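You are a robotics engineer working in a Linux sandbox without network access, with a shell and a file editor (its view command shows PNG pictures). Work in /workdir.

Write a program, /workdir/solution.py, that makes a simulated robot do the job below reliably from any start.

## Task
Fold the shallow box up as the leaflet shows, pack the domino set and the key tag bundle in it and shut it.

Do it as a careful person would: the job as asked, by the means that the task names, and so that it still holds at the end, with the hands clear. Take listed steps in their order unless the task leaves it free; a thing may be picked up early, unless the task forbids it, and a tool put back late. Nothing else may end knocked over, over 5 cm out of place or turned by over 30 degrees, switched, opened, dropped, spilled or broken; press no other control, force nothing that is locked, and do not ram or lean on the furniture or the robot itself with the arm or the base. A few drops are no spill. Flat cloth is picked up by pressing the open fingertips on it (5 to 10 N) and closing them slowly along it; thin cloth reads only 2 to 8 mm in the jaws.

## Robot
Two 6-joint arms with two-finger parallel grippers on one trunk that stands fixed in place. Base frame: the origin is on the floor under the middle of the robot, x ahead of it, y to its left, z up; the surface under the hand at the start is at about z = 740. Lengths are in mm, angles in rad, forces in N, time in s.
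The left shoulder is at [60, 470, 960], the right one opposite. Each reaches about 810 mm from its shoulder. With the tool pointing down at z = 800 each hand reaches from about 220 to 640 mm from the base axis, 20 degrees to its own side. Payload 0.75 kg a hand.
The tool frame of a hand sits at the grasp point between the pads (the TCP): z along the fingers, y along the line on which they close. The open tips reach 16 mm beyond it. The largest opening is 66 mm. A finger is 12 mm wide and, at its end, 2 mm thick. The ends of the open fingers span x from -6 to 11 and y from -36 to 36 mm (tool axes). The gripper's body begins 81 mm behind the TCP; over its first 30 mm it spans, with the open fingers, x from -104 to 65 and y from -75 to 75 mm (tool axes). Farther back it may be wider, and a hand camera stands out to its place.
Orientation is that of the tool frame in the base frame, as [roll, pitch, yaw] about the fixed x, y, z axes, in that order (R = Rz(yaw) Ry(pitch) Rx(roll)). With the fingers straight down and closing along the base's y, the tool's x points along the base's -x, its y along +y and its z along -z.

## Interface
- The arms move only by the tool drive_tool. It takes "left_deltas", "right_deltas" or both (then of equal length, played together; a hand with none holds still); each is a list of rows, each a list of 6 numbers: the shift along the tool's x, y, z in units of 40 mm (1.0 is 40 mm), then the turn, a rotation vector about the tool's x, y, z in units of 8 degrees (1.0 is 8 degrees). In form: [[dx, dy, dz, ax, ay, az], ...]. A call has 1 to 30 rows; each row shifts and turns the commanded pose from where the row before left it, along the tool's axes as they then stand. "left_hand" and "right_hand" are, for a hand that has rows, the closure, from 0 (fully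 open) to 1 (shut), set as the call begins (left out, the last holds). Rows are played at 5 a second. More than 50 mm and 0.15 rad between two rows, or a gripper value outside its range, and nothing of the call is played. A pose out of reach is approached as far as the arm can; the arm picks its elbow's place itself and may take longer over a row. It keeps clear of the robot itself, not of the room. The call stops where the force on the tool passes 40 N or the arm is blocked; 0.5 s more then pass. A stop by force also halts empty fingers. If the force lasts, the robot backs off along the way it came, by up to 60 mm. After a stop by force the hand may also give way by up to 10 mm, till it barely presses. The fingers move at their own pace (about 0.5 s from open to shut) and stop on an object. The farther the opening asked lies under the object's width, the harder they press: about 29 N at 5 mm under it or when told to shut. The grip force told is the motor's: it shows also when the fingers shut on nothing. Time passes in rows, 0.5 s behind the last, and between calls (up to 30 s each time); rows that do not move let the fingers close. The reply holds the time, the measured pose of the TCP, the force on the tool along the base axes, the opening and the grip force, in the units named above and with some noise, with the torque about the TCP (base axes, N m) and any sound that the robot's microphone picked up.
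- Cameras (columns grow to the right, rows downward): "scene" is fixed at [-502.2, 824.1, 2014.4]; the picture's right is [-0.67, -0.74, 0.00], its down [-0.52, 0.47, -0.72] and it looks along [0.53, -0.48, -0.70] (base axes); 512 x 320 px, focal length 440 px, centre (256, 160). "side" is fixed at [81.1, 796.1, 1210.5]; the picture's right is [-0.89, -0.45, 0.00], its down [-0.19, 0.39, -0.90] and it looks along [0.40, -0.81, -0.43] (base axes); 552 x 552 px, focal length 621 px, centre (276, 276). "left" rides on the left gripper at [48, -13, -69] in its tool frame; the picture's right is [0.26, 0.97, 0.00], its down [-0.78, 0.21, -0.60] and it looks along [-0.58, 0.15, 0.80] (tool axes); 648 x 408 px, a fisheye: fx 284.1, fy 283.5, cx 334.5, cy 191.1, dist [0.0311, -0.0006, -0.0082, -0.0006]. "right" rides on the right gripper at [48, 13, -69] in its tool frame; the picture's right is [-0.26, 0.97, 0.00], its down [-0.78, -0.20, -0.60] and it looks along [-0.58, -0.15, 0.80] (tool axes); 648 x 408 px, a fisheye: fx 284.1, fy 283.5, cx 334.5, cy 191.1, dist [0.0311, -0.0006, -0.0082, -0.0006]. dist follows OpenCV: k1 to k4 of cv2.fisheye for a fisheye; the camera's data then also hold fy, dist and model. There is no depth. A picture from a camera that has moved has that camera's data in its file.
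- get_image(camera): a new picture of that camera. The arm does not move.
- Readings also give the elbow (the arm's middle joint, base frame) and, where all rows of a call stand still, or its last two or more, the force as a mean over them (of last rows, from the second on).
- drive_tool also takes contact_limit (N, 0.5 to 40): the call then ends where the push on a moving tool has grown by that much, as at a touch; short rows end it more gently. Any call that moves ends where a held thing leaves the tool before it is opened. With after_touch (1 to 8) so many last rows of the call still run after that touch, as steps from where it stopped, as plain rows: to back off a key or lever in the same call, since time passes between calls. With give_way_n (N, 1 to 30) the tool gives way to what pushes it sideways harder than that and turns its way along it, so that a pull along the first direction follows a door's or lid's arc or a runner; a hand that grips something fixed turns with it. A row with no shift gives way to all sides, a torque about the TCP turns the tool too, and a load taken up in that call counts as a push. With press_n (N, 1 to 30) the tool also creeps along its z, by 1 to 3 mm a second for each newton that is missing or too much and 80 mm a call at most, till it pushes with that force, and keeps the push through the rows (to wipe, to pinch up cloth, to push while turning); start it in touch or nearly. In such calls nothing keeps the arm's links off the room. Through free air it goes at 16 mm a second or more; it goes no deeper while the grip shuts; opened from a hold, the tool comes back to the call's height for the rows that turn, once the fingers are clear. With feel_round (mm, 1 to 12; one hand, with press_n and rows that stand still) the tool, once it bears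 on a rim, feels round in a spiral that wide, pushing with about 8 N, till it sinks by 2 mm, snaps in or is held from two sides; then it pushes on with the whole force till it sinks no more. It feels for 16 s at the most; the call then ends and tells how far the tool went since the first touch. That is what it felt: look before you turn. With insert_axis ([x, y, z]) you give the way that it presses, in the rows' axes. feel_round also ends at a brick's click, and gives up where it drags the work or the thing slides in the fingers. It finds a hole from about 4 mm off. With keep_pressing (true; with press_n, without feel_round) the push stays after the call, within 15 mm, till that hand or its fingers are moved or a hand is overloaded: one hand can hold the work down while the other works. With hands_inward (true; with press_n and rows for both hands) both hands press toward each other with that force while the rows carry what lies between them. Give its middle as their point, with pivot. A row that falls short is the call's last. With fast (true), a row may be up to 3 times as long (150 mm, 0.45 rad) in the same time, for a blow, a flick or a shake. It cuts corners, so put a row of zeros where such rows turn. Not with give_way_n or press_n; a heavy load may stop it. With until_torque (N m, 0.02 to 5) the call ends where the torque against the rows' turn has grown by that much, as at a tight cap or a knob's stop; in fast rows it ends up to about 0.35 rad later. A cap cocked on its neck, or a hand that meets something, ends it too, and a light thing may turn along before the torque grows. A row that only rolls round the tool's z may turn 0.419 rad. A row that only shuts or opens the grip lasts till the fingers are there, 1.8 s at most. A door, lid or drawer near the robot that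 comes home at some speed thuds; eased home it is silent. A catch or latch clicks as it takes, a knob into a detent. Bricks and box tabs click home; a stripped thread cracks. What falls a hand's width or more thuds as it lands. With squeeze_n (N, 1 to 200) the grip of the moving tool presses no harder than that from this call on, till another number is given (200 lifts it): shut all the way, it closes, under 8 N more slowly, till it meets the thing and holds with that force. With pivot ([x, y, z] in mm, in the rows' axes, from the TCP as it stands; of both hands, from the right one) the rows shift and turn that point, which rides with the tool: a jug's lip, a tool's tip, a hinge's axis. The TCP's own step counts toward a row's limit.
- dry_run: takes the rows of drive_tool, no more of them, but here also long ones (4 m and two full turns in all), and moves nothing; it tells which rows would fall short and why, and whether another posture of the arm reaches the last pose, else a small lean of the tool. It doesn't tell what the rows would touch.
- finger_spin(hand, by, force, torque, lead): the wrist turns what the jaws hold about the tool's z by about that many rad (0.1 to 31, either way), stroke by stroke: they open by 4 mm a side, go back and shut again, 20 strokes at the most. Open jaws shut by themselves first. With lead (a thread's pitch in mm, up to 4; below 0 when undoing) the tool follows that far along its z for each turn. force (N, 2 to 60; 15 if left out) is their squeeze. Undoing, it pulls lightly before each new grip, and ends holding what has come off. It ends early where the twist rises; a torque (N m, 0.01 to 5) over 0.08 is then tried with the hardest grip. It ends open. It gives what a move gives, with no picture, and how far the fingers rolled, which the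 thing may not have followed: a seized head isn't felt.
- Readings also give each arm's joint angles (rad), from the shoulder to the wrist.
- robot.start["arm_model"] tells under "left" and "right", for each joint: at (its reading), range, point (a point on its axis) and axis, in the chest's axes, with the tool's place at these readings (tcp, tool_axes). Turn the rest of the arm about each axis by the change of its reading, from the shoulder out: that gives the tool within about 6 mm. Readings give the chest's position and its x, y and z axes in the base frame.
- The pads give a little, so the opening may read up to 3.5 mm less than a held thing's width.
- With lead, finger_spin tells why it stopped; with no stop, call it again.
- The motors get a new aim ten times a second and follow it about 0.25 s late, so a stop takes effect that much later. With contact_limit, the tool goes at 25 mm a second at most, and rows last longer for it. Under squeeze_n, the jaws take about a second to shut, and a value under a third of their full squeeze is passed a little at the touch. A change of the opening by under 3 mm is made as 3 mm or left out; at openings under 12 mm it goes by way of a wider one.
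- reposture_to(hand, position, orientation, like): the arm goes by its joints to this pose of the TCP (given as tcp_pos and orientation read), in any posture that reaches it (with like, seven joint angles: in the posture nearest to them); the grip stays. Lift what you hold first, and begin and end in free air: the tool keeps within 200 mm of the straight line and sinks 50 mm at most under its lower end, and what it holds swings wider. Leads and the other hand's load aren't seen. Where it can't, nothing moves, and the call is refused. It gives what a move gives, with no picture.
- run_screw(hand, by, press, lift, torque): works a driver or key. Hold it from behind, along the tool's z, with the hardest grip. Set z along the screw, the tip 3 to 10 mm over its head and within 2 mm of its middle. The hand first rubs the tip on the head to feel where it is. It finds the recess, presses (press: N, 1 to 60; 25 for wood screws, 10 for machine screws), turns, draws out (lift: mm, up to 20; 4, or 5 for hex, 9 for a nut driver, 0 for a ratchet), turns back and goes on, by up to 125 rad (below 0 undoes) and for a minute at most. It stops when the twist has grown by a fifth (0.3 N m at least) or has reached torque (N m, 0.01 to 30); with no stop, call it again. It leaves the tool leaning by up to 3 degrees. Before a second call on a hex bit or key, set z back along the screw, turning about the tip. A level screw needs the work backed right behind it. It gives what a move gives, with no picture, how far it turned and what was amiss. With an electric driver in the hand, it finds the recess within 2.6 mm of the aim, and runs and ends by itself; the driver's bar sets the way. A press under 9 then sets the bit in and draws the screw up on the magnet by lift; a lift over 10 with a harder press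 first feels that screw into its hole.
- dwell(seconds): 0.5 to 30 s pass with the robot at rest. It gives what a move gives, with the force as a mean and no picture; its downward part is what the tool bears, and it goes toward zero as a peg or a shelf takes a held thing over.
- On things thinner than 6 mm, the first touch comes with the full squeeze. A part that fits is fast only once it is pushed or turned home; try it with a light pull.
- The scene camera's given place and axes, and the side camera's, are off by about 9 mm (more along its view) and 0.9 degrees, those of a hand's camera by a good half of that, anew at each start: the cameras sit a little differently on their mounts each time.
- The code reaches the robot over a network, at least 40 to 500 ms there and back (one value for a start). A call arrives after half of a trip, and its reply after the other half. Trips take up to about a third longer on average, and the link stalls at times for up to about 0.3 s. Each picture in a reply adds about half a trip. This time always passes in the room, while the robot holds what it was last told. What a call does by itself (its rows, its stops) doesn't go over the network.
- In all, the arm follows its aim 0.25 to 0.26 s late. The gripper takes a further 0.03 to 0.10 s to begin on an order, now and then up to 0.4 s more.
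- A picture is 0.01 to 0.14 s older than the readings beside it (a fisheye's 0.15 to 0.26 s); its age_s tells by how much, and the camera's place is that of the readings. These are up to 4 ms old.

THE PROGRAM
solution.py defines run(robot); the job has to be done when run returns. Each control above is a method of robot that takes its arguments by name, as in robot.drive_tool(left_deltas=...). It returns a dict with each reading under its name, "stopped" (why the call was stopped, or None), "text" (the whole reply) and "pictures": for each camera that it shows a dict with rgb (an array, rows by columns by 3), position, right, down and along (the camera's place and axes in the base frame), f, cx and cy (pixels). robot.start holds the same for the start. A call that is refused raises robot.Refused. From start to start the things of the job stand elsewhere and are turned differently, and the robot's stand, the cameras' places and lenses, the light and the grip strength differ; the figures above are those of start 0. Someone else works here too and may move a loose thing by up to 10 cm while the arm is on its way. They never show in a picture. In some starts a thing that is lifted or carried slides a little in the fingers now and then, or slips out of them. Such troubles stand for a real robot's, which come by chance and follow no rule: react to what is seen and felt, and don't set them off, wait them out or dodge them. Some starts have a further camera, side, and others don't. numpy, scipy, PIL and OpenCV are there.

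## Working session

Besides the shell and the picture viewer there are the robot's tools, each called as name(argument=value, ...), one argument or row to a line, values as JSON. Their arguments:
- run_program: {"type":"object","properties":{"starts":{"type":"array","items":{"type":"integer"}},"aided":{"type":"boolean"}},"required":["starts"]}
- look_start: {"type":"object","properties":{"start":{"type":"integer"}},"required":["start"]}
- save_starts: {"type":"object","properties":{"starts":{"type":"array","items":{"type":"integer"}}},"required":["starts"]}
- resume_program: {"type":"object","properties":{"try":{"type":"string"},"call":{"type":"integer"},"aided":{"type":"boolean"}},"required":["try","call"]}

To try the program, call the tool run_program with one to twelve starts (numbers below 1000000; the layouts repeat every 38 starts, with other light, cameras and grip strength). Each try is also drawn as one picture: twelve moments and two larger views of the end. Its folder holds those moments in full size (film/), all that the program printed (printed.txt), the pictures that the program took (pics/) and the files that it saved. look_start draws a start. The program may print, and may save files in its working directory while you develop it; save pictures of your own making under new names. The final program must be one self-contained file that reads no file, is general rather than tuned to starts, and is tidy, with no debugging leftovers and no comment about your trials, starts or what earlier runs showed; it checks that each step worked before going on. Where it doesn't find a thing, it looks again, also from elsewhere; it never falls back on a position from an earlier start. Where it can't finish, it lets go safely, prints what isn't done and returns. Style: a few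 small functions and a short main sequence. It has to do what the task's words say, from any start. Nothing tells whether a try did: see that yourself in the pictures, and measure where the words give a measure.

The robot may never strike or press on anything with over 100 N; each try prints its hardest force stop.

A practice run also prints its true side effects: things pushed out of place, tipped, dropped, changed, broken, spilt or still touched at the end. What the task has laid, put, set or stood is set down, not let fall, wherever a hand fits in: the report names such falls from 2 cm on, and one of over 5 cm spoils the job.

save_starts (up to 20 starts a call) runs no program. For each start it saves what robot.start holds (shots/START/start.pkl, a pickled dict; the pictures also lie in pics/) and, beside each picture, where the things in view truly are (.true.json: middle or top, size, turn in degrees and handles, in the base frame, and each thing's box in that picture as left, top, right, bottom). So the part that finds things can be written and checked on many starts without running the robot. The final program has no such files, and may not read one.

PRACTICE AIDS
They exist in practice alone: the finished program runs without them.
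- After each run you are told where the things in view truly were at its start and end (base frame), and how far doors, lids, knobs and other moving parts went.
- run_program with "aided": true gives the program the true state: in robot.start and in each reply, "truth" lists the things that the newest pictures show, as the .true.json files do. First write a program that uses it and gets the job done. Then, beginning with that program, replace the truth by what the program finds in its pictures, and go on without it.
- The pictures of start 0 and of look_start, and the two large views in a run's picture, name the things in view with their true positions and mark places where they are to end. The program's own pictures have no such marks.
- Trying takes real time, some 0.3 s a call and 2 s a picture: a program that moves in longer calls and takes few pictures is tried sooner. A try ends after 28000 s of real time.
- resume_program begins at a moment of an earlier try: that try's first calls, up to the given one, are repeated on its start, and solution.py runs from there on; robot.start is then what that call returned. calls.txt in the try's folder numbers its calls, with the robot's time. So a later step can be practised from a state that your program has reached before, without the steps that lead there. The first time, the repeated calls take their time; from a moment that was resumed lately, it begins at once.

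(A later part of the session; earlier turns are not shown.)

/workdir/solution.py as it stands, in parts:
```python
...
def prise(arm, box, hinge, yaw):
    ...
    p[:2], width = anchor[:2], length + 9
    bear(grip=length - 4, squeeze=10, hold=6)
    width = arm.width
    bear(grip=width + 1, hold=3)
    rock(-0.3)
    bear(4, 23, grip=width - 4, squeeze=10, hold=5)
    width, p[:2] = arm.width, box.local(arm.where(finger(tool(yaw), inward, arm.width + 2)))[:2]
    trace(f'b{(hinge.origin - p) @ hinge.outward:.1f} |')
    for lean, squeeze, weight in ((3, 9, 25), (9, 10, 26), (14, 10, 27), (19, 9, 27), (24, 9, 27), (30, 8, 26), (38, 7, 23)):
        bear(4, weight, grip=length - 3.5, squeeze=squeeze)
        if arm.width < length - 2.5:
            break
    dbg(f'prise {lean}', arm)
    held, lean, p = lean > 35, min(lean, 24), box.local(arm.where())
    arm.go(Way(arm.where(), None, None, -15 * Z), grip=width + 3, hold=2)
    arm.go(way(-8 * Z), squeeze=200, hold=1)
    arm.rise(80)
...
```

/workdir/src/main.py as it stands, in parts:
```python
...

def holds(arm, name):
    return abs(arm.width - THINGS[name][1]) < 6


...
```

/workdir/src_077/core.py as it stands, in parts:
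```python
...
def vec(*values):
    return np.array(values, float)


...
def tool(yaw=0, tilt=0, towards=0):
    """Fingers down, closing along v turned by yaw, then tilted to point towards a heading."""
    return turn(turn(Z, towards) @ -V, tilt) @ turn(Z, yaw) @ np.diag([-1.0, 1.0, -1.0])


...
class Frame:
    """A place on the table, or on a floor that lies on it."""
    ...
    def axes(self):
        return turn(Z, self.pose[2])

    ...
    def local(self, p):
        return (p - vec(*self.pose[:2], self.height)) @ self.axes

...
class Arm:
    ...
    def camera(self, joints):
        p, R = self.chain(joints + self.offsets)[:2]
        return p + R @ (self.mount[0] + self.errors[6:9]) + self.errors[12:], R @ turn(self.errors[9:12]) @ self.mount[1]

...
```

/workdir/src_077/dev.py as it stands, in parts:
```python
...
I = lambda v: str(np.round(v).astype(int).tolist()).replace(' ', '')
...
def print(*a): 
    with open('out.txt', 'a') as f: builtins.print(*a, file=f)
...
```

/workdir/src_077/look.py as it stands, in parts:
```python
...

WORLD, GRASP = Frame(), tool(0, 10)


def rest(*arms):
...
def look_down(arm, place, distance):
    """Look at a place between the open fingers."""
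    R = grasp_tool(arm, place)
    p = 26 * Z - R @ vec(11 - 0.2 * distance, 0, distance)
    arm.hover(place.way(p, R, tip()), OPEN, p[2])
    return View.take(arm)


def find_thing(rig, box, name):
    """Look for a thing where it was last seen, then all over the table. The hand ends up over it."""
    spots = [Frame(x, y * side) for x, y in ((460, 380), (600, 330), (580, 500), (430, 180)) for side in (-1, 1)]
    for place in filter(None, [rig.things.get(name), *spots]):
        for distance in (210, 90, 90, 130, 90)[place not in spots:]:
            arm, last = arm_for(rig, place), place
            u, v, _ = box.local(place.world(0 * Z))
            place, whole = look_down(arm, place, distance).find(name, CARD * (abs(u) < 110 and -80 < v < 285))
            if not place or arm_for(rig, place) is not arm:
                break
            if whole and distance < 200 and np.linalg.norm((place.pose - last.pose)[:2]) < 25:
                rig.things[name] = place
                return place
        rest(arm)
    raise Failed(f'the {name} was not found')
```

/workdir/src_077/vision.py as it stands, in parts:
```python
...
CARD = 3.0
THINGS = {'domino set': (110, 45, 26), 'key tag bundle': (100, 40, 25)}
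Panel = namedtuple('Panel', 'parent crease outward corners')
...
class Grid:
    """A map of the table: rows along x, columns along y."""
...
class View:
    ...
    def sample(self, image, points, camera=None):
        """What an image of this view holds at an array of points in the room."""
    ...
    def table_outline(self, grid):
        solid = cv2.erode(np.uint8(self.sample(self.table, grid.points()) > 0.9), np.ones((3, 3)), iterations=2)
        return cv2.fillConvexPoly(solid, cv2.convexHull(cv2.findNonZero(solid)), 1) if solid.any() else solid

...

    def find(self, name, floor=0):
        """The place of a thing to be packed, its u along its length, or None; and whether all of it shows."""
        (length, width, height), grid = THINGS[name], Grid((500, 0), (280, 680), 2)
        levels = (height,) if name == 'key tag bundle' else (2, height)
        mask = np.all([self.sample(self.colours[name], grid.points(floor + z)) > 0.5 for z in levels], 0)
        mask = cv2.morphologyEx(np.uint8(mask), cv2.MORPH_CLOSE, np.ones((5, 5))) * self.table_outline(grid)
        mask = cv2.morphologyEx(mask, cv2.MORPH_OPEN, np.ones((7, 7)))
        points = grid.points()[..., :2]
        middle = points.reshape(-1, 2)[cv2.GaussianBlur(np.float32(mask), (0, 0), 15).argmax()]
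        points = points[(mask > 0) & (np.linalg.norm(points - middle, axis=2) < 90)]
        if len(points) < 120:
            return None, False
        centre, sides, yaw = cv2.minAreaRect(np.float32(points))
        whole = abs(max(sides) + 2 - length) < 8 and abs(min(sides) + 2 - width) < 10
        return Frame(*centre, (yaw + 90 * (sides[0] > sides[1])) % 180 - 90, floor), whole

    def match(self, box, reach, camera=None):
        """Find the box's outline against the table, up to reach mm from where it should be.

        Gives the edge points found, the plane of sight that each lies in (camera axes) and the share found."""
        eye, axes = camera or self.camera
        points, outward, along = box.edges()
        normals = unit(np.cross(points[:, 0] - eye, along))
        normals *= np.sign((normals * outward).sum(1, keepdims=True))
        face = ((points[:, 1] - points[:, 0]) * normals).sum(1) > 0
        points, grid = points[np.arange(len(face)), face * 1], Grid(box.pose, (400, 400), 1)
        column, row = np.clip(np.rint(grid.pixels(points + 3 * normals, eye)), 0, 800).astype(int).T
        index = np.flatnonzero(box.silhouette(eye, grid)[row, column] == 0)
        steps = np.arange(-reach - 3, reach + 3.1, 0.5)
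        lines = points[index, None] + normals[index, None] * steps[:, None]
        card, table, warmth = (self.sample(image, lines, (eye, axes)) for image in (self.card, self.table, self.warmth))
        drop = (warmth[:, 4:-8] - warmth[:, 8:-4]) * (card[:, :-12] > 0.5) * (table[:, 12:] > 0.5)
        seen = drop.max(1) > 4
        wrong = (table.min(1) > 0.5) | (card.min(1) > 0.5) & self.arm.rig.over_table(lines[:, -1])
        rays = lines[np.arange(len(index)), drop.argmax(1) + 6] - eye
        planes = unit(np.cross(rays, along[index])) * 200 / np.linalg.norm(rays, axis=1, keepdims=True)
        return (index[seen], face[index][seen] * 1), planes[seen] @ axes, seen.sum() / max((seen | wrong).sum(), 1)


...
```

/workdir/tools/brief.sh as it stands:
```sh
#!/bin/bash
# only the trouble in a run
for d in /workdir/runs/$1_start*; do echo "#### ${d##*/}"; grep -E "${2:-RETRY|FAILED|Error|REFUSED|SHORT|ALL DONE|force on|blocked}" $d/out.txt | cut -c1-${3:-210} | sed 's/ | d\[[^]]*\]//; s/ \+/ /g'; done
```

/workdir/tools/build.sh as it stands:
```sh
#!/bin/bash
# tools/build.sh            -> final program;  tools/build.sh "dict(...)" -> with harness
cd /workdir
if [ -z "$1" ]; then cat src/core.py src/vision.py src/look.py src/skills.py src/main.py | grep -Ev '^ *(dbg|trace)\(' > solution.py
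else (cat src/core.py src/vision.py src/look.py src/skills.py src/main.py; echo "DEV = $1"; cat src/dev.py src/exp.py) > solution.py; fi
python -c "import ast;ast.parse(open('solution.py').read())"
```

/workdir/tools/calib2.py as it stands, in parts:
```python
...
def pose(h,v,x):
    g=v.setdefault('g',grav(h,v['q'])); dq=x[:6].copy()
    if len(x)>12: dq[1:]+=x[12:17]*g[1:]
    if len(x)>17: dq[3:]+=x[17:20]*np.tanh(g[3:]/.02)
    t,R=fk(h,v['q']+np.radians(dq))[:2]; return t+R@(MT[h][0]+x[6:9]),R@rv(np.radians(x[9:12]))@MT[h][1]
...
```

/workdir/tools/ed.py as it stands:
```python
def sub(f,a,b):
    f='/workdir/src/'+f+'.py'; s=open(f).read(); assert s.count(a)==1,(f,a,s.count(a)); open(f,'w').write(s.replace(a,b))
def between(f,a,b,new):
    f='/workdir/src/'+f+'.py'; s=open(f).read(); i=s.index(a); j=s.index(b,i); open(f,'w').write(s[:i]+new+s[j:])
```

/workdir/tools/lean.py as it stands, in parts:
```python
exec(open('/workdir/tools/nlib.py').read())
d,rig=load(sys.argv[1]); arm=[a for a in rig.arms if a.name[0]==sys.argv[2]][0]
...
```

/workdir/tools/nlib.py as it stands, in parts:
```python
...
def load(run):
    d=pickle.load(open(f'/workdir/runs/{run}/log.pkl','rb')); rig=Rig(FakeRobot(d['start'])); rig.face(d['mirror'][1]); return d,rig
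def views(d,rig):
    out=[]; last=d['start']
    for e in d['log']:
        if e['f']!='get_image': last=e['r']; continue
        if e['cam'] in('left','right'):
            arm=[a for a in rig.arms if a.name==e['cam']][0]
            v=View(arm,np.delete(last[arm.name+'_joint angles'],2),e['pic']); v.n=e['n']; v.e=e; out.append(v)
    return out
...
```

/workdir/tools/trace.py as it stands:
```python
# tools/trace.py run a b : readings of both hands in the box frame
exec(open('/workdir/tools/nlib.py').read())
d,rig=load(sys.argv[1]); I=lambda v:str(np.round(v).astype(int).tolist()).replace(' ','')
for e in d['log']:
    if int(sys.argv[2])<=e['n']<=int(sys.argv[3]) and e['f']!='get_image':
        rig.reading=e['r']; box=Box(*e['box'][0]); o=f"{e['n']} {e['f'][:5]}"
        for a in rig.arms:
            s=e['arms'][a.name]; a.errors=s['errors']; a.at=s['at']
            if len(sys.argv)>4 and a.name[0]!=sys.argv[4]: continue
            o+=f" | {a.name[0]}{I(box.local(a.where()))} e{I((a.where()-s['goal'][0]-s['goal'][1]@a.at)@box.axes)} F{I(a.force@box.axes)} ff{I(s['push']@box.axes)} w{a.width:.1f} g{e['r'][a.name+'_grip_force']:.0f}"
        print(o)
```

View /workdir/v/a.png

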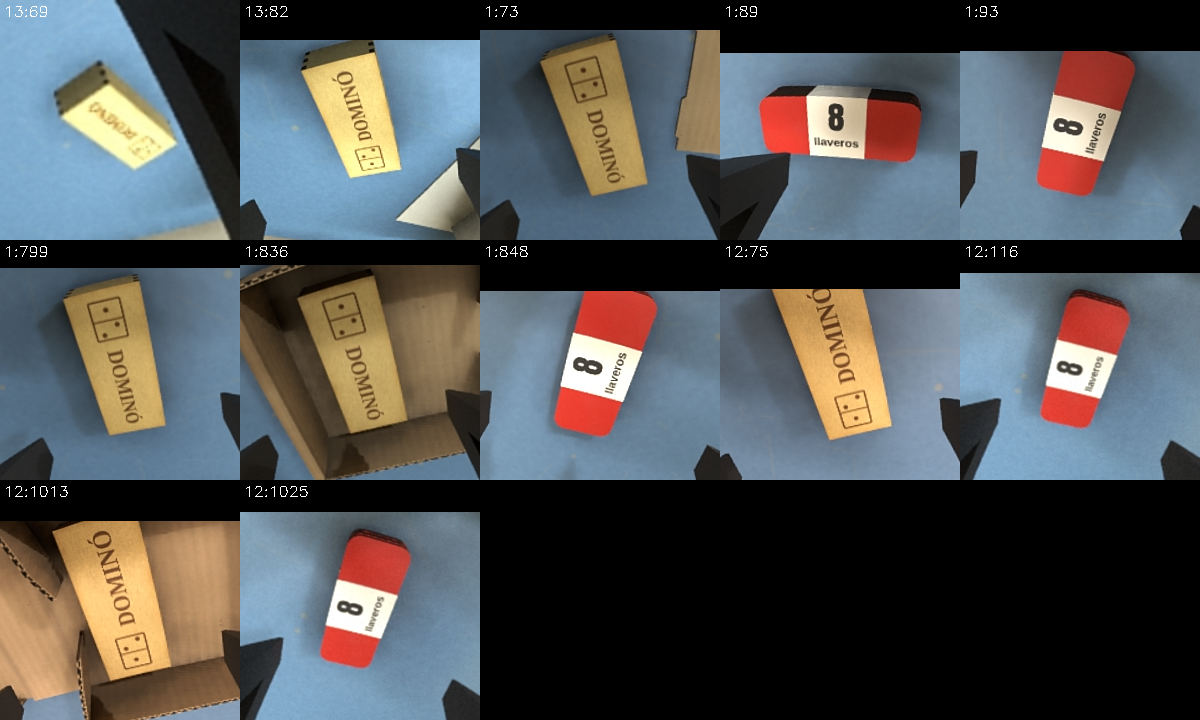

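```bash
cd /workdir; sed -n '/== 19/,/== 21/p' runs/081_start1/out.txt | cut -c1-200; python tools/trace.py 081_start1 776 785 r; grep -l "slipped out" runs/*/out.txt; grep -h "left the tool\|STOP" runs/0[678]*/out.txt | cut -c5-70 | sort | uniq -c | sort -rn | head
```

```text
== 19 pack domino set 758
770 domino set off [104.4 -405 23.8]  
780 grasp r[101,-431,11] e[-3,-2,-1] F[-2,0,3] w44  
781 STOP in row 4 (right hand): the held thing left the tool; the comma
785 RETRY the domino set has slipped out of the hand r[-5,-22,94] e[0,0,0] F[-1,-3,0] w0 l[-91,417,249] e[1,0,-1] F[2,0,1] w66  
800 domino set off [107.7 -413.4 20.8]  
810 grasp r[106,-438,11] e[-1,0,-1] F[-2,1,5] w44  
828 down r[-1,-23,17] e[-1,1,4] F[-3,-4,5] w44  
837 domino set off [4 0.5 -1]  
== 20 pack key tag bundle 839
849 key tag bundle off [37.2 410.8 -0.9]  
859 grasp l[36,446,11] e[-2,1,-1] F[-2,0,6] w40  
877 down l[-1,34,14] e[-1,0,1] F[1,0,-1] w40  
886 key tag bundle off [-0.9 1.3 -0.9]  
== 21 shut_lid 888
776 drive | r[101,-430,19] e[-3,-1,-1] F[-1,1,0] ff[0,0,0] w65.5 g0
777 drive | r[100,-431,14] e[-4,-2,-2] F[-2,0,1] ff[0,0,0] w65.5 g0
778 drive | r[101,-431,11] e[-3,-2,-1] F[-1,1,1] ff[0,0,0] w65.5 g0
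779 drive | r[101,-431,11] e[-3,-2,-1] F[-2,0,3] ff[0,0,0] w44.3 g23
781 drive | r[106,-432,90] e[2,-3,0] F[0,-1,-2] ff[0,0,0] w0.0 g17
782 drive | r[106,-432,90] e[1,-3,0] F[-1,0,0] ff[0,0,0] w0.0 g17
783 drive | r[106,-430,90] e[2,-1,0] F[2,1,-1] ff[0,0,0] w0.0 g18
784 drive | r[-5,-22,94] e[-5,2,1] F[-1,-3,0] ff[0,0,0] w0.0 g17
runs/070_start22/out.txt
runs/070_start9/out.txt
runs/081_start1/out.txt
      4 STOP in row 4 (right hand): the held thing left the tool; the comm
      3 STOP in row 2 (right hand): the force on the tool passed its limit
      1 w45 w42 w38 543 STOP in row 4 (left hand): the held thing left the
      1 w32 547 STOP in row 2 (left hand): the held thing left the tool; t
      1 STOP in row 5 (right hand): the held thing left the tool; the comm
      1 STOP in row 5 (left hand): the held thing left the tool; the comma
      1 STOP in row 4 (right hand): the force on the tool passed its limit
      1 STOP in row 4 (left hand): the held thing left the tool; the comma
      1 STOP in row 28 (right hand): the force on the tool passed its limi
      1 STOP in row 2 (left hand): the held thing left the tool; the comma
```

```bash
cd /workdir; grep -B3 -A3 "slipped out" runs/070_start22/out.txt runs/070_start9/out.txt | cut -c1-170; grep -c " grasp " runs/06[89]*/out.txt runs/07*/out.txt runs/08*/out.txt | grep -v ":0"; python - <<'EOF'
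import pickle
d=pickle.load(open('runs/081_start1/log.pkl','rb'))
print([e['r']['text'] for e in d['log'] if e['n']==781][0][:900])
EOF
```

```text
runs/070_start22/out.txt-688 domino set off [-7.4 -410.5 -1.5]  
runs/070_start22/out.txt-698 grasp r[-8,-434,11] e[0,0,-1] F[0,-1,7] w44  
runs/070_start22/out.txt-700 STOP in row 12 (right hand): the held thing left the tool; the comm
runs/070_start22/out.txt:703 RETRY the domino set has slipped out of the hand r[-1,-23,93] e[0,0,0] F[-4,-3,0] w0 l[-118,410,249] e[1,0,-1] F[2,-1,1] w66  
runs/070_start22/out.txt-732 domino set off [-3.4 -143.7 -1.6]  
runs/070_start22/out.txt-742 grasp r[-3,-168,12] e[0,0,0] F[0,-1,8] w44  
runs/070_start22/out.txt-760 down r[-1,-24,15] e[-1,0,2] F[0,0,0] w44  
--
runs/070_start9/out.txt-145 key tag bundle [514.6 -325.4 -67.9] [0 0 0 0 1 1]  
runs/070_start9/out.txt-155 grasp l[222,-131,14] e[0,0,2] F[0,0,6] w40  
runs/070_start9/out.txt-156 STOP in row 4 (left hand): the held thing left the tool; the comman
runs/070_start9/out.txt:160 RETRY the key tag bundle has slipped out of the hand l[216,-262,89] e[0,0,0] F[2,2,-2] w0 r[-332,379,249] e[0,0,-1] F[2,0,1] w63  
runs/070_start9/out.txt-169 key tag bundle [513.9 -320.6 -76.8] [0 0 0 0 1 1]  
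runs/070_start9/out.txt-179 grasp l[219,-126,13] e[0,2,1] F[-2,-1,4] w40  
runs/070_start9/out.txt-197 down l[215,-262,12] e[0,0,2] F[-3,-2,10] w40  
runs/068_start0/out.txt:4
runs/068_start12/out.txt:1
runs/068_start16/out.txt:4
runs/068_start7/out.txt:1
runs/070_start1/out.txt:1
runs/070_start22/out.txt:5
runs/070_start34/out.txt:4
runs/070_start7/out.txt:3
runs/070_start9/out.txt:4
runs/075_start1/out.txt:1
runs/075_start12/out.txt:1
runs/075_start17/out.txt:2
runs/075_start7/out.txt:1
runs/075_start9/out.txt:2
runs/077_start9/out.txt:2
runs/081_start1/out.txt:4
runs/081_start12/out.txt:3
t: 1094.6
left_tcp_pos: [316.3, 403.8, 1005.8]
left_orientation: [3.103, 0.012, 3.096]
left_force: [1.7, -0.7, 0.0]
left_ft_torque: [-0.01, 0.04, 0.02]
left_width: 65.7
left_grip_force: 0.1
left_joint angles: [0.283, -0.293, 0.0, 2.063, -0.04, 1.372, 0.244]
left_elbow: [31.2, 478.1, 1264.1]
right_tcp_pos: [522.2, -443.3, 844.5]
right_orientation: [-3.135, 0.155, -2.698]
right_force: [0.0, -0.8, -1.8]
right_ft_torque: [0.01, -0.07, -0.02]
right_width: 0.0
right_grip_force: 17.3
right_joint angles: [0.033, 0.443, 0.0, 1.703, 0.073, 0.85, -0.454]
right_elbow: [241.8, -463.9, 1205.0]
right joints allow a turn about the tool's z of: [3.491, -2.618]
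chest position: [-0.1, 0.2, 960.0]
chest axes: [[1.0, 0.0, 0.0], [0.0, 1.0, 0.0], [0.0, 0.0, 1.0]]
stopped in row 4 (right hand): the held thing left the tool; the commanded pose is now the measured one
```

```bash
cd /workdir
python - <<'EOF'
exec(open('tools/ed.py').read())
between('vision', "    def find(self", "    def match(", '''    def find(self, name, size, floor):
        """The place of a thing to be packed, its u along its length, or None; and whether its top has that size.

        Side faces may add to the patch of its colour, but only towards the camera."""
        grid = Grid((500, 0), (280, 680), 2)
        mask = np.uint8(self.sample(self.colours[name], grid.points(floor + size[2])) > 0.5)
        mask = cv2.morphologyEx(mask, cv2.MORPH_CLOSE, np.ones((5, 5))) * self.table_outline(grid)
        mask = cv2.morphologyEx(mask, cv2.MORPH_OPEN, np.ones((7, 7)))
        points = grid.points()[..., :2]
        middle = points.reshape(-1, 2)[cv2.GaussianBlur(np.float32(mask), (0, 0), 15).argmax()]
        points = points[(mask > 0) & (np.linalg.norm(points - middle, axis=2) < 90)]
        if len(points) < 120:
            return None, False
        centre, sides, yaw = cv2.minAreaRect(np.float32(points))
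        place = Frame(*centre, (yaw + 90 * (sides[0] > sides[1])) % 180 - 90, floor)
        eye, excess = place.local(self.camera[0]), np.sort(sides)[::-1] + 2 - size[:2]
        flanks = size[2] / eye[2] * np.maximum(abs(eye[:2]) - size[:2] / 2, 0)
        place.pose[:2] -= place.axes[:2, :2] @ (np.sign(eye[:2]) * np.clip(excess, 0, flanks) / 2)
        return place, np.all((-8 < excess) & (excess < 8 + flanks))

''')
sub('vision', "THINGS = {'domino set': (110, 45, 26), 'key tag bundle': (100, 40, 25)}", "THINGS = {'domino set': vec(110, 45, 26), 'key tag bundle': vec(100, 40, 25)}")
sub('look', "p = 26 * Z - R @ vec(11 - 0.2 * distance, 0, distance)", "p = 26 * Z - R @ vec(-0.3 * distance, 0, distance)")
sub('look', """            place, whole = look_down(arm, place, distance).find(name, CARD * (abs(u) < 110 and -80 < v < 285))
""", """            view, floor = look_down(arm, place, distance), CARD * (abs(u) < 110 and -80 < v < 285)
            place, whole = max((view.find(name, THINGS[name][order], floor) for order in LYING), key=lambda found: found[1])
""")
sub('look', "WORLD, GRASP = Frame(), tool(0, 10)\n", "WORLD, GRASP = Frame(), tool(0, 10)\nLYING = [0, 1, 2], [0, 2, 1]      # a thing's length, width and height when it lies flat and on its side\n")
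sub('main', '''def holds(arm, name):
    return abs(arm.width - THINGS[name][1]) < 6
''', '''def holds(arm, name):
    return abs(arm.width - THINGS[name][1:]).min() < 6
''')
EOF
python - <<'EOF'
exec(open('/workdir/tools/nlib.py').read())
import glob
for run in ('081_start13','081_start1','081_start12','070_start22','070_start34','068_start16','077_start9'):
    d,rig=load(run); o=[]
    for v in views(d,rig):
        if v.n<66 or 'arms' not in v.e or (run=='081_start13' and v.n>100): continue
        if not any(m.sum()>3000 for m in v.colours.values()): continue
        for a in rig.arms: a.errors=v.e['arms'][a.name]['errors']
        T={t['name']:t for t in v.e['r'].get('truth',[])}
        for name in THINGS:
            if v.colours[name].sum()<3000 or name not in T: continue
            c=np.array(T[name]['centre'])*[1,d['mirror'][1],1]
            if np.linalg.norm(v.camera[0]-c)>260: continue
            fl=3*(c[2]>754.4)
            (pl,wh),(p2,w2)=(v.find(name,THINGS[name][k],fl) for k in LYING)
            if pl: o.append(f"{v.n}{name[0]}{I(pl.pose[:2]-c[:2])}{'' if wh else '?'}{'S' if w2 else ''}")
    print(run,*o)
EOF
```

```text
081_start13 73d[2,6] 77d[3,6] 82d[3,6] 86d[2,5]
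081_start1 73d[-2,-2] 89k[0,0] 93k[0,0] 769d[-1,-2] 799d[-2,-2] 836d[4,0] 848k[-1,-1] 885d[7,-2]? 885k[-2,-1]
081_start12 75d[8,-1] 116k[9,1] 968d[9,0] 972d[7,0] 976d[7,0] 1013d[7,1] 1025k[9,0] 1062d[18,-1]? 1062k[6,0]
070_start22 70d[0,3] 116k[-1,3] 687d[1,1] 727d[1,2]? 731d[-1,2] 768d[1,2] 780k[-4,1] 817d[5,0]? 817k[1,0]
070_start34 78d[2,-2] 119k[3,-3] 740d[5,-2] 777d[3,-2] 789k[2,1] 826d[17,-2]? 826k[4,-1]
068_start16 76d[-8,0] 122k[-2,-5] 904d[-7,-2] 941d[-3,-2] 953k[-5,-3] 990d[23,1]? 990k[-6,-3]
077_start9 1216d[-3,-1] 1253d[0,-1] 1265k[-3,-1] 1302d[-1,0] 1302k[-2,-1]
```

```bash
cd /workdir; tools/build.sh "dict(tries=5)"; python - <<'EOF'
exec(open('tools/ed.py').read())
sub('skills', "((3, 9, 25), (9, 10, 26), (14, 10, 27), (19, 9, 27), (24, 9, 27), (30, 8, 26), (38, 7, 23))", "((3, 9, 25), (9, 10, 26), (14, 10, 27), (19, 10, 27), (24, 10, 27), (30, 9, 26), (38, 8, 24))")
EOF
tools/build.sh "dict(tries=5)"; python -c "import ast;ast.parse(open('solution.py').read())"; grep -n "THINGS\[" src/*.py | cut -c1-170
```

```text
src/look.py:120:            place, whole = max((view.find(name, THINGS[name][order], floor) for order in LYING), key=lambda found: found[1])
src/main.py:70:    return abs(arm.width - THINGS[name][1:]).min() < 6
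src/main.py:75:    arm.hover(place.way(12 * Z, R, tip()), grip=min(OPEN, THINGS[name][1] + 18))
src/main.py:124:    free, (length, width, _), source = free_table(rig, box), THINGS[name], find_thing(rig, box, name)
src/main.py:211:    width, in_front = THINGS[name][1], name == min(THINGS, key=lambda thing: rig.things[thing].pose[1])
```

run_program(
  starts=[13,7,17,15,33,24],
  aided=true,
)

```text
start 13: the program ran to its end; ended at 1278 s after 998 calls; force stops 0; side effects: none; picture: runs/082_start13/film.png
truly, at the start (base frame, mm): shallow box middle [425.0, -68.0, 741.0], turned -10.0 degrees; domino set middle [697.0, -288.0, 753.0], turned -147.0 degrees; shallow box inside top [425.0, -66.0, 743.0], turned -10.0 degrees; key tag bundle middle [586.0, 337.0, 752.0], turned -77.0 degrees
truly, at the end (base frame, mm): shallow box middle [407.0, -21.0, 741.0], turned -1.0 degrees; domino set middle [407.0, -48.0, 756.0], turned 179.0 degrees; shallow box inside top [407.0, -20.0, 743.0], turned -1.0 degrees; key tag bundle middle [408.0, 11.0, 755.0], turned 0.0 degrees; shallow box wall top middle [406.0, -100.0, 792.0], turned to 87.9 degrees (shut 90.0, open 0.0); shallow box front wall middle [406.0, -103.0, 767.0], turned to 89.4 degrees (shut 90.0, open 0.0); shallow box inner wall middle [406.0, -96.0, 767.0], turned to 91.3 degrees (shut 90.0, open 0.0); shallow box lid flap middle [406.0, -92.0, 765.0], turned to 85.4 degrees (shut 90.0, open 0.0); shallow box left back ear middle [360.0, 57.0, 767.0], turned to 91.7 degrees (shut 90.0, open 0.0); shallow box back wall middle [409.0, 61.0, 767.0], turned to 87.8 degrees (shut 90.0, open 0.0); shallow box right back ear middle [457.0, 55.0, 766.0], turned to 92.4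 degrees (shut 90.0, open 0.0)
truly, parts that move: shallow box inner wall turns from 90 (shut) to 0 (open) degrees: 0 at the start, -0.1 to 109.9 on the way, 91.3 at the end; shallow box wall top turns from 90 (shut) to 0 (open) degrees: -0 at the start, -0.1 to 98 on the way, 87.9 at the end; shallow box left front ear turns from 90 (shut) to 0 (open) degrees: -0 at the start, -76.5 to 148.4 on the way, 89.6 at the end; shallow box front wall turns from 90 (shut) to 0 (open) degrees: -0 at the start, -0.1 to 90.5 on the way, 89.4 at the end; shallow box right front ear turns from 90 (shut) to 0 (open) degrees: -0 at the start, -78.2 to 146.7 on the way, 89.6 at the end; shallow box left side turns from 90 (shut) to 0 (open) degrees: -0 at the start, -0.1 to 160.2 on the way, 89.9 at the end; shallow box lid flap turns from 90 (shut) to 0 (open) degrees: 0 at the start, 0 to 116 on the way, 85.4 at the end; shallow box left lid wing turns from 90 (shut) to 0 (open) degrees: 0 at the start, 0 to 163.3 on the way, 97.4 at the end
997 at [406.6 -18.1 -0.6] back=85 lid=92 | d[-0.6 -1 0.3] 
ALL DONE
real 1171

start 7: the program ran to its end; ended at 1100 s after 911 calls; force stops 0; side effects: none; picture: runs/082_start7/film.png
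truly, at the start (base frame, mm): shallow box middle [368.0, -83.0, 741.0], turned -13.0 degrees; domino set middle [639.0, -301.0, 753.0], turned -30.0 degrees; shallow box inside top [368.0, -82.0, 743.0], turned -13.0 degrees; key tag bundle middle [349.0, 271.0, 752.0], turned 25.0 degrees; shallow box inner wall middle [332.0, -242.0, 741.0], turned to 0.0 degrees (shut 90.0, open 0.0); shallow box wall top middle [338.0, -215.0, 741.0], turned to -0.0 degrees (shut 90.0, open 0.0); shallow box front wall middle [344.0, -187.0, 741.0], turned to -0.0 degrees (shut 90.0, open 0.0); shallow box left back ear middle [293.0, 43.0, 741.0], turned to 0.0 degrees (shut 90.0, open 0.0); shallow box right front ear middle [443.0, -211.0, 741.0], turned to -0.0 degrees (shut 90.0, open 0.0); shallow box left lid wing middle [326.0, 143.0, 741.0], turned to 0.0 degrees (shut 90.0, open 0.0); shallow box left front ear middle [245.0, -165.0, 741.0], turned to -0.0 degrees (shut 90.0, open 0.0); shallow box back wall middle [392.0, 21.0, 741.0], turned to -0.0 degrees (shut 90.0, open 0.0); shallow box lid middle [414.0, 120.0, 741.0], turned to 0.0 degrees (shut 90.0, open 0.0); shallow box left side middle [269.0, -61.0, 741.0], turned to -0.0 degrees (shut 90.0, open 0.0); shallow box right side middle [467.0, -106.0, 741.0], turned to -0.0 degrees (shut 90.0, open 0.0); shallow box lid flap middle [436.0, 214.0, 741.0], turned to 0.0 degrees (shut 90.0, open 0.0)
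truly, at the end (base frame, mm): shallow box middle [412.0, -17.0, 741.0], turned -1.0 degrees; domino set middle [408.0, -43.0, 756.0], turned -1.0 degrees; shallow box inside top [412.0, -16.0, 743.0], turned -1.0 degrees; key tag bundle middle [415.0, 15.0, 755.0], turned -1.0 degrees; shallow box wall top middle [411.0, -96.0, 792.0], turned to 87.3 degrees (shut 90.0, open 0.0); shallow box front wall middle [411.0, -99.0, 767.0], turned to 89.4 degrees (shut 90.0, open 0.0); shallow box inner wall middle [411.0, -92.0, 767.0], turned to 91.9 degrees (shut 90.0, open 0.0); shallow box lid flap middle [411.0, -88.0, 768.0], turned to 86.4 degrees (shut 90.0, open 0.0); shallow box left back ear middle [365.0, 61.0, 767.0], turned to 91.4 degrees (shut 90.0, open 0.0); shallow box back wall middle [413.0, 65.0, 767.0], turned to 87.8 degrees (shut 90.0, open 0.0)
truly, parts that move: shallow box inner wall turns from 90 (shut) to 0 (open) degrees: 0 at the start, -0.1 to 109.3 on the way, 91.9 at the end; shallow box wall top turns from 90 (shut) to 0 (open) degrees: -0 at the start, -0.1 to 97.8 on the way, 87.3 at the end; shallow box front wall turns from 90 (shut) to 0 (open) degrees: -0 at the start, -0.1 to 90.5 on the way, 89.4 at the end; shallow box left back ear turns from 90 (shut) to 0 (open) degrees: 0 at the start, -75.4 to 172 on the way, 91.4 at the end; shallow box right front ear turns from 90 (shut) to 0 (open) degrees: -0 at the start, -78.9 to 147.9 on the way, 89.6 at the end; shallow box left lid wing turns from 90 (shut) to 0 (open) degrees: 0 at the start, 0 to 153.5 on the way, 91.3 at the end; shallow box left front ear turns from 90 (shut) to 0 (open) degrees: -0 at the start, -75.4 to 150.2 on the way, 89.6 at the end; shallow box back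 wall turns from 90 (shut) to 0 (open) degrees: -0 at the start, -0.2 to 90.9 on the way, 87.8 at the end
910 at [410.8 -17.8 -1.1] back=86 lid=91 | d[-1.4 -1.8 -0.1] LF86
ALL DONE
real 1040

start 17: the program ran to its end; ended at 1733 s after 1350 calls; force stops 0; side effects: none; picture: runs/082_start17/film.png
truly, at the start (base frame, mm): shallow box middle [479.0, -3.0, 741.0], turned -8.0 degrees; domino set middle [410.0, -356.0, 753.0], turned 129.0 degrees; shallow box inside top [479.0, -1.0, 743.0], turned -8.0 degrees; key tag bundle middle [647.0, 209.0, 752.0], turned -100.0 degrees; shallow box left front ear middle [364.0, -96.0, 741.0], turned to -0.0 degrees (shut 90.0, open 0.0); shallow box inner wall middle [457.0, -164.0, 741.0], turned to 0.0 degrees (shut 90.0, open 0.0); shallow box wall top middle [461.0, -137.0, 741.0], turned to -0.0 degrees (shut 90.0, open 0.0); shallow box front wall middle [465.0, -108.0, 741.0], turned to -0.0 degrees (shut 90.0, open 0.0); shallow box left side middle [378.0, 11.0, 741.0], turned to -0.0 degrees (shut 90.0, open 0.0); shallow box right front ear middle [565.0, -122.0, 741.0], turned to -0.0 degrees (shut 90.0, open 0.0); shallow box left back ear middle [392.0, 116.0, 741.0], turned to 0.0 degrees (shut 90.0, open 0.0)
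truly, at the end (base frame, mm): shallow box middle [415.0, -15.0, 741.0], turned 0.0 degrees; domino set middle [416.0, -39.0, 756.0], turned -179.0 degrees; shallow box inside top [415.0, -13.0, 743.0], turned 0.0 degrees; key tag bundle middle [415.0, 19.0, 755.0], turned -180.0 degrees; shallow box wall top middle [416.0, -94.0, 792.0], turned to 87.4 degrees (shut 90.0, open 0.0); shallow box front wall middle [416.0, -97.0, 767.0], turned to 89.4 degrees (shut 90.0, open 0.0); shallow box inner wall middle [416.0, -90.0, 767.0], turned to 91.8 degrees (shut 90.0, open 0.0); shallow box lid flap middle [416.0, -85.0, 768.0], turned to 86.3 degrees (shut 90.0, open 0.0); shallow box right front ear middle [464.0, -93.0, 767.0], turned to 89.6 degrees (shut 90.0, open 0.0); shallow box left back ear middle [366.0, 62.0, 766.0], turned to 92.5 degrees (shut 90.0, open 0.0); shallow box back wall middle [415.0, 68.0, 767.0], turned to 87.8 degrees (shut 90.0, open 0.0); shallow box right back ear middle [464.0, 62.0, 767.0], turned to 92.2 degrees (shut 90.0, open 0.0)
truly, parts that move: shallow box left front ear turns from 90 (shut) to 0 (open) degrees: -0 at the start, -74.2 to 148.7 on the way, 89.6 at the end; shallow box inner wall turns from 90 (shut) to 0 (open) degrees: 0 at the start, 0 to 109.3 on the way, 91.8 at the end; shallow box wall top turns from 90 (shut) to 0 (open) degrees: -0 at the start, -0 to 98.3 on the way, 87.4 at the end; shallow box front wall turns from 90 (shut) to 0 (open) degrees: -0 at the start, -0.1 to 90.5 on the way, 89.4 at the end; shallow box left side turns from 90 (shut) to 0 (open) degrees: -0 at the start, -0 to 159.5 on the way, 90.1 at the end; shallow box right front ear turns from 90 (shut) to 0 (open) degrees: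 -0 at the start, -78.8 to 147.8 on the way, 89.6 at the end; shallow box left back ear turns from 90 (shut) to 0 (open) degrees: 0 at the start, -74.2 to 172 on the way, 92.5 at the end; shallow box left lid wing turns from 90 (shut) to 0 (open) degrees: 0 at the start, 0 to 165.2 on the way, 98.6 at the end
1346 at [414.6 -18.5 0.2] back=84 lid=93 | d[-0.3 -1.3 0] LF86
ALL DONE
real 1518

start 15: the program ran to its end; ended at 1148 s after 895 calls; force stops 0; side effects: none; picture: runs/082_start15/film.png
truly, at the start (base frame, mm): shallow box middle [434.0, -73.0, 741.0], turned 18.0 degrees; domino set middle [462.0, -355.0, 753.0], turned -48.0 degrees; shallow box inside top [433.0, -71.0, 743.0], turned 18.0 degrees; key tag bundle middle [643.0, 391.0, 752.0], turned 178.0 degrees; shallow box left side middle [337.0, -105.0, 741.0], turned to -0.0 degrees (shut 90.0, open 0.0); shallow box left front ear middle [371.0, -207.0, 741.0], turned to -0.0 degrees (shut 90.0, open 0.0); shallow box left back ear middle [304.0, -4.0, 741.0], turned to 0.0 degrees (shut 90.0, open 0.0); shallow box front wall middle [468.0, -174.0, 741.0], turned to -0.0 degrees (shut 90.0, open 0.0); shallow box wall top middle [477.0, -201.0, 741.0], turned to -0.0 degrees (shut 90.0, open 0.0); shallow box inner wall middle [485.0, -228.0, 741.0], turned to -0.0 degrees (shut 90.0, open 0.0); shallow box back wall middle [400.0, 28.0, 741.0], turned to -0.0 degrees (shut 90.0, open 0.0); shallow box lid middle [368.0, 125.0, 741.0], turned to -0.0 degrees (shut 90.0, open 0.0); shallow box left lid wing middle [281.0, 99.0, 741.0], turned to 0.0 degrees (shut 90.0, open 0.0); shallow box lid flap middle [338.0, 217.0, 741.0], turned to 0.0 degrees (shut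 90.0, open 0.0); shallow box right lid wing middle [454.0, 157.0, 741.0], turned to 0.0 degrees (shut 90.0, open 0.0); shallow box right side middle [530.0, -41.0, 741.0], turned to -0.0 degrees (shut 90.0, open 0.0)
truly, at the end (base frame, mm): shallow box middle [401.0, -18.0, 741.0], turned 0.0 degrees; domino set middle [401.0, -43.0, 756.0], turned 1.0 degrees; shallow box inside top [401.0, -17.0, 743.0], turned 0.0 degrees; key tag bundle middle [398.0, 13.0, 755.0], turned -180.0 degrees; shallow box wall top middle [402.0, -97.0, 792.0], turned to 87.2 degrees (shut 90.0, open 0.0); shallow box front wall middle [402.0, -100.0, 767.0], turned to 89.4 degrees (shut 90.0, open 0.0); shallow box inner wall middle [402.0, -93.0, 767.0], turned to 92.0 degrees (shut 90.0, open 0.0); shallow box lid flap middle [402.0, -89.0, 767.0], turned to 86.2 degrees (shut 90.0, open 0.0); shallow box right front ear middle [449.0, -97.0, 767.0], turned to 89.6 degrees (shut 90.0, open 0.0); shallow box left back ear middle [352.0, 59.0, 767.0], turned to 91.7 degrees (shut 90.0, open 0.0); shallow box back wall middle [401.0, 64.0, 767.0], turned to 87.8 degrees (shut 90.0, open 0.0); shallow box right back ear middle [449.0, 59.0, 767.0], turned to 91.9 degrees (shut 90.0, open 0.0); shallow box left side middle [325.0, -19.0, 767.0], turned to 89.7 degrees (shut 90.0, open 0.0)
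truly, parts that move: shallow box left side turns from 90 (shut) to 0 (open) degrees: -0 at the start, -0 to 160.5 on the way, 89.7 at the end; shallow box left front ear turns from 90 (shut) to 0 (open) degrees: -0 at the start, -77.4 to 145.4 on the way, 89.6 at the end; shallow box left back ear turns from 90 (shut) to 0 (open) degrees: 0 at the start, -77.4 to 172 on the way, 91.7 at the end; shallow box front wall turns from 90 (shut) to 0 (open) degrees: -0 at the start, -0.1 to 90.5 on the way, 89.4 at the end; shallow box wall top turns from 90 (shut) to 0 (open) degrees: -0 at the start, -0 to 97.9 on the way, 87.2 at the end; shallow box inner wall turns from 90 (shut) to 0 (open) degrees: -0 at the start, -0.2 to 109.2 on the way, 92 at the end; shallow box back wall turns from 90 (shut) to 0 (open) degrees: -0 at the start, -0.1 to 90.9 on the way, 87.8 at the end; shallow box lid turns from 90 (shut) to 0 (open) degrees: -0 at the start, -0.3 to 93.6 on the way, 93.6 at the end
894 at [404.3 -16.3 0.5] back=91 lid=88 | d[-1.1 0.1 -0] LF86 lid94
ALL DONE
real 1084

start 33: the program ran to its end; ended at 1644 s after 1261 calls; force stops 0; side effects: none; picture: runs/082_start33/film.png
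truly, at the start (base frame, mm): shallow box middle [420.0, -45.0, 741.0], turned -20.0 degrees; domino set middle [469.0, -489.0, 753.0], turned 66.0 degrees; shallow box inside top [421.0, -43.0, 743.0], turned -20.0 degrees; key tag bundle middle [629.0, 256.0, 752.0], turned -87.0 degrees; shallow box right front ear middle [479.0, -181.0, 741.0], turned to -0.0 degrees (shut 90.0, open 0.0); shallow box inner wall middle [365.0, -198.0, 741.0], turned to 0.0 degrees (shut 90.0, open 0.0); shallow box wall top middle [374.0, -172.0, 741.0], turned to -0.0 degrees (shut 90.0, open 0.0); shallow box front wall middle [384.0, -145.0, 741.0], turned to -0.0 degrees (shut 90.0, open 0.0); shallow box left back ear middle [361.0, 90.0, 741.0], turned to 0.0 degrees (shut 90.0, open 0.0); shallow box left side middle [325.0, -10.0, 741.0], turned to -0.0 degrees (shut 90.0, open 0.0); shallow box back wall middle [457.0, 55.0, 741.0], turned to -0.0 degrees (shut 90.0, open 0.0); shallow box left lid wing middle [407.0, 185.0, 741.0], turned to 0.0 degrees (shut 90.0, open 0.0); shallow box right side middle [516.0, -80.0, 741.0], turned to -0.0 degrees (shut 90.0, open 0.0); shallow box lid middle [491.0, 151.0, 741.0], turned to 0.0 degrees (shut 90.0, open 0.0); shallow box left front ear middle [288.0, -111.0, 741.0], turned to -0.0 degrees (shut 90.0, open 0.0); shallow box right back ear middle [552.0, 20.0, 741.0], turned to 0.0 degrees (shut 90.0, open 0.0)
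truly, at the end (base frame, mm): shallow box middle [417.0, -13.0, 741.0], turned -1.0 degrees; domino set middle [415.0, -36.0, 756.0], turned 0.0 degrees; shallow box inside top [417.0, -11.0, 743.0], turned -1.0 degrees; key tag bundle middle [418.0, 23.0, 755.0], turned 0.0 degrees; shallow box wall top middle [416.0, -91.0, 792.0], turned to 88.1 degrees (shut 90.0, open 0.0); shallow box front wall middle [416.0, -95.0, 767.0], turned to 89.4 degrees (shut 90.0, open 0.0); shallow box inner wall middle [416.0, -87.0, 767.0], turned to 91.1 degrees (shut 90.0, open 0.0); shallow box lid flap middle [416.0, -83.0, 766.0], turned to 85.8 degrees (shut 90.0, open 0.0); shallow box left back ear middle [369.0, 65.0, 767.0], turned to 91.7 degrees (shut 90.0, open 0.0); shallow box right front ear middle [463.0, -92.0, 767.0], turned to 89.6 degrees (shut 90.0, open 0.0); shallow box back wall middle [418.0, 70.0, 767.0], turned to 87.8 degrees (shut 90.0, open 0.0); shallow box right back ear middle [466.0, 64.0, 766.0], turned to 91.9 degrees (shut 90.0, open 0.0)
truly, parts that move: shallow box right front ear turns from 90 (shut) to 0 (open) degrees: -0 at the start, -78 to 148.5 on the way, 89.6 at the end; shallow box inner wall turns from 90 (shut) to 0 (open) degrees: 0 at the start, -0.3 to 109 on the way, 91.1 at the end; shallow box wall top turns from 90 (shut) to 0 (open) degrees: -0 at the start, -0 to 98.2 on the way, 88.1 at the end; shallow box front wall turns from 90 (shut) to 0 (open) degrees: -0 at the start, -0.1 to 90.5 on the way, 89.4 at the end; shallow box left back ear turns from 90 (shut) to 0 (open) degrees: 0 at the start, -76.6 to 172 on the way, 91.7 at the end; shallow box left side turns from 90 (shut) to 0 (open) degrees: -0 at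 the start, -0 to 160.2 on the way, 89.6 at the end; shallow box back wall turns from 90 (shut) to 0 (open) degrees: -0 at the start, -0.1 to 90.9 on the way, 87.8 at the end; shallow box left lid wing turns from 90 (shut) to 0 (open) degrees: 0 at the start, 0 to 165.3 on the way, 98.5 at the end
1260 at [414.9 -13.4 -0.6] back=88 lid=90 | d[-1.6 -0.3 0.2] LF86
ALL DONE
real 1427

start 24: the program ran to its end; ended at 1344 s after 949 calls; force stops 0; side effects: none; picture: runs/082_start24/film.png
truly, at the start (base frame, mm): shallow box middle [455.0, 21.0, 741.0], turned 159.0 degrees; domino set middle [456.0, -409.0, 753.0], turned -28.0 degrees; shallow box inside top [454.0, 19.0, 743.0], turned 159.0 degrees; key tag bundle middle [374.0, 296.0, 752.0], turned 52.0 degrees; shallow box left lid wing middle [464.0, -210.0, 741.0], turned to 0.0 degrees (shut 90.0, open 0.0); shallow box lid flap middle [345.0, -264.0, 741.0], turned to 0.0 degrees (shut 90.0, open 0.0); shallow box lid middle [380.0, -174.0, 741.0], turned to 0.0 degrees (shut 90.0, open 0.0); shallow box left back ear middle [511.0, -115.0, 741.0], turned to 0.0 degrees (shut 90.0, open 0.0); shallow box right lid wing middle [294.0, -144.0, 741.0], turned to 0.0 degrees (shut 90.0, open 0.0); shallow box back wall middle [416.0, -79.0, 741.0], turned to -0.0 degrees (shut 90.0, open 0.0); shallow box right side middle [360.0, 57.0, 741.0], turned to -0.0 degrees (shut 90.0, open 0.0); shallow box right back ear middle [322.0, -42.0, 741.0], turned to 0.0 degrees (shut 90.0, open 0.0); shallow box right front ear middle [398.0, 157.0, 741.0], turned to -0.0 degrees (shut 90.0, open 0.0); shallow box left side middle [550.0, -16.0, 741.0], turned to -0.0 degrees (shut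 90.0, open 0.0); leaflet middle [749.0, -159.0, 873.0], turned -94.0 degrees; shallow box front wall middle [493.0, 120.0, 741.0], turned to -0.0 degrees (shut 90.0, open 0.0)
truly, at the end (base frame, mm): shallow box inside top [413.0, 6.0, 743.0], turned 178.0 degrees; shallow box wall top middle [415.0, 86.0, 792.0], turned to 87.8 degrees (shut 90.0, open 0.0); shallow box front wall middle [415.0, 89.0, 767.0], turned to 89.4 degrees (shut 90.0, open 0.0); shallow box inner wall middle [415.0, 82.0, 767.0], turned to 91.3 degrees (shut 90.0, open 0.0); shallow box lid flap middle [415.0, 78.0, 767.0], turned to 86.2 degrees (shut 90.0, open 0.0); shallow box right back ear middle [363.0, -69.0, 767.0], turned to 91.7 degrees (shut 90.0, open 0.0); shallow box back wall middle [411.0, -75.0, 767.0], turned to 87.9 degrees (shut 90.0, open 0.0)
truly, parts that move: shallow box left lid wing turns from 90 (shut) to 0 (open) degrees: 0 at the start, 0 to 172 on the way, 102.7 at the end; shallow box lid flap turns from 90 (shut) to 0 (open) degrees: 0 at the start, 0 to 113.1 on the way, 86.2 at the end; shallow box lid turns from 90 (shut) to 0 (open) degrees: 0 at the start, -0.3 to 93.6 on the way, 93.6 at the end; shallow box left back ear turns from 90 (shut) to 0 (open) degrees: 0 at the start, -77.6 to 172 on the way, 91.5 at the end; shallow box right lid wing turns from 90 (shut) to 0 (open) degrees: 0 at the start, 0 to 165.8 on the way, 98.8 at the end; shallow box back wall turns from 90 (shut) to 0 (open) degrees: -0 at the start, -0.1 to 90.9 on the way, 87.9 at the end; shallow box right side turns from 90 (shut) to 0 (open) degrees: -0 at the start, -0 to 160.5 on the way, 89.5 at the end; shallow box right back ear turns from 90 (shut) to 0 (open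) degrees: 0 at the start, -77.5 to 172 on the way, 91.7 at the end
948 at [415 -13.6 0.9] back=89 lid=89 | d[0.5 -0.1 -0.3] LF86 lid94
ALL DONE
real 1207
```

```bash
cd /workdir; tools/brief.sh 082 | cut -c1-170
```

```text
#### 082_start13
ALL DONE
#### 082_start15
ALL DONE
#### 082_start17
537 RETRY the front wall is not rolled over r[-60,-48,137] e[1,2,-3] F[1,3,0] w66 l[0,64,5] e[-2,5,-1] F[0,0,24] w0 
574 RETRY the front wall is not rolled over r[-61,-47,137] e[1,1,-3] F[1,2,-1] w66 l[2,65,5] e[0,1,-2] F[0,-1,25] w0 
612 RETRY the front wall is not rolled over r[-60,-49,137] e[0,2,-3] F[1,2,-1] w66 l[1,64,5] e[0,2,0] F[0,-2,23] w0 
649 RETRY the front wall is not rolled over r[-59,-51,137] e[-1,1,-3] F[2,3,0] w66 l[2,63,6] e[-2,3,-1] F[0,-1,24] w0 
765 RETRY the flap slipped off the finger r[-59,-49,141] e[1,0,1] F[1,1,0] w66 l[-53,235,136] e[2,0,-4] F[2,-2,0] w66 
865 RETRY the flap slipped off the finger r[-119,-322,250] e[1,0,0] F[1,1,-1] w0 l[-61,236,137] e[1,0,-3] F[2,-2,0] w66 
972 REFUSED reposture_to it found no way there; nothing moved
972 RETRY refused: it found no way there; nothing moved r[-114,-323,249] e[0,0,-1] F[2,0,0] w0 l[-59,235,137] e[1,1,-3] F[3,-2,-1] w66 
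980 REFUSED reposture_to it found no way there; nothing moved
980 RETRY refused: it found no way there; nothing moved r[-114,-323,250] e[0,0,1] F[0,0,0] w0 l[-61,237,143] e[-1,2,3] F[-1,2,0] w66 
1026 RETRY the flap does not stay up r[-14,157,2] e[-2,-3,-4] F[3,3,20] w0 l[-60,235,143] e[0,0,3] F[-1,1,1] w66 
1071 REFUSED reposture_to it found no way there; nothing moved
1071 RETRY refused: it found no way there; nothing moved r[-109,-320,250] e[0,0,0] F[1,0,0] w0 l[-61,235,137] e[-1,0,-3] F[1,-1,-1] w66 
ALL DONE
#### 082_start24
583 RETRY the flap slipped off the finger l[-124,-323,250] e[0,0,0] F[0,0,0] w0 r[-61,234,137] e[1,0,-3] F[2,-3,0] w66 
ALL DONE
#### 082_start33
F10 F12 F15 F13 F15 F16 [-2,-5] F14 F17 F11 [1,5] 287 RETRY the box does not slide into place r[0,-21,90] e[-1,2,0] F[-1,-1,-2] w0 l[-89,500,249] e[1,-1,-1] F[1,0,-1] w0 
738 RETRY the flap slipped off the finger r[-111,-328,249] e[0,0,-1] F[1,0,-1] w0 l[-53,235,137] e[1,0,-3] F[1,-1,-2] w66 
813 RETRY the flap slipped off the finger r[-114,-326,250] e[0,0,1] F[0,0,0] w0 l[-61,235,136] e[1,0,-4] F[1,-1,-1] w66 
850 RETRY the flap slipped off the finger r[-113,-327,250] e[0,0,0] F[0,1,0] w0 l[-61,234,137] e[1,0,-3] F[1,0,0] w66 
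890 RETRY the flap slipped off the finger r[-112,-328,250] e[0,0,0] F[0,-1,0] w0 l[-60,234,136] e[1,0,-4] F[2,-2,0] w66 
ALL DONE
#### 082_start7
ALL DONE
```

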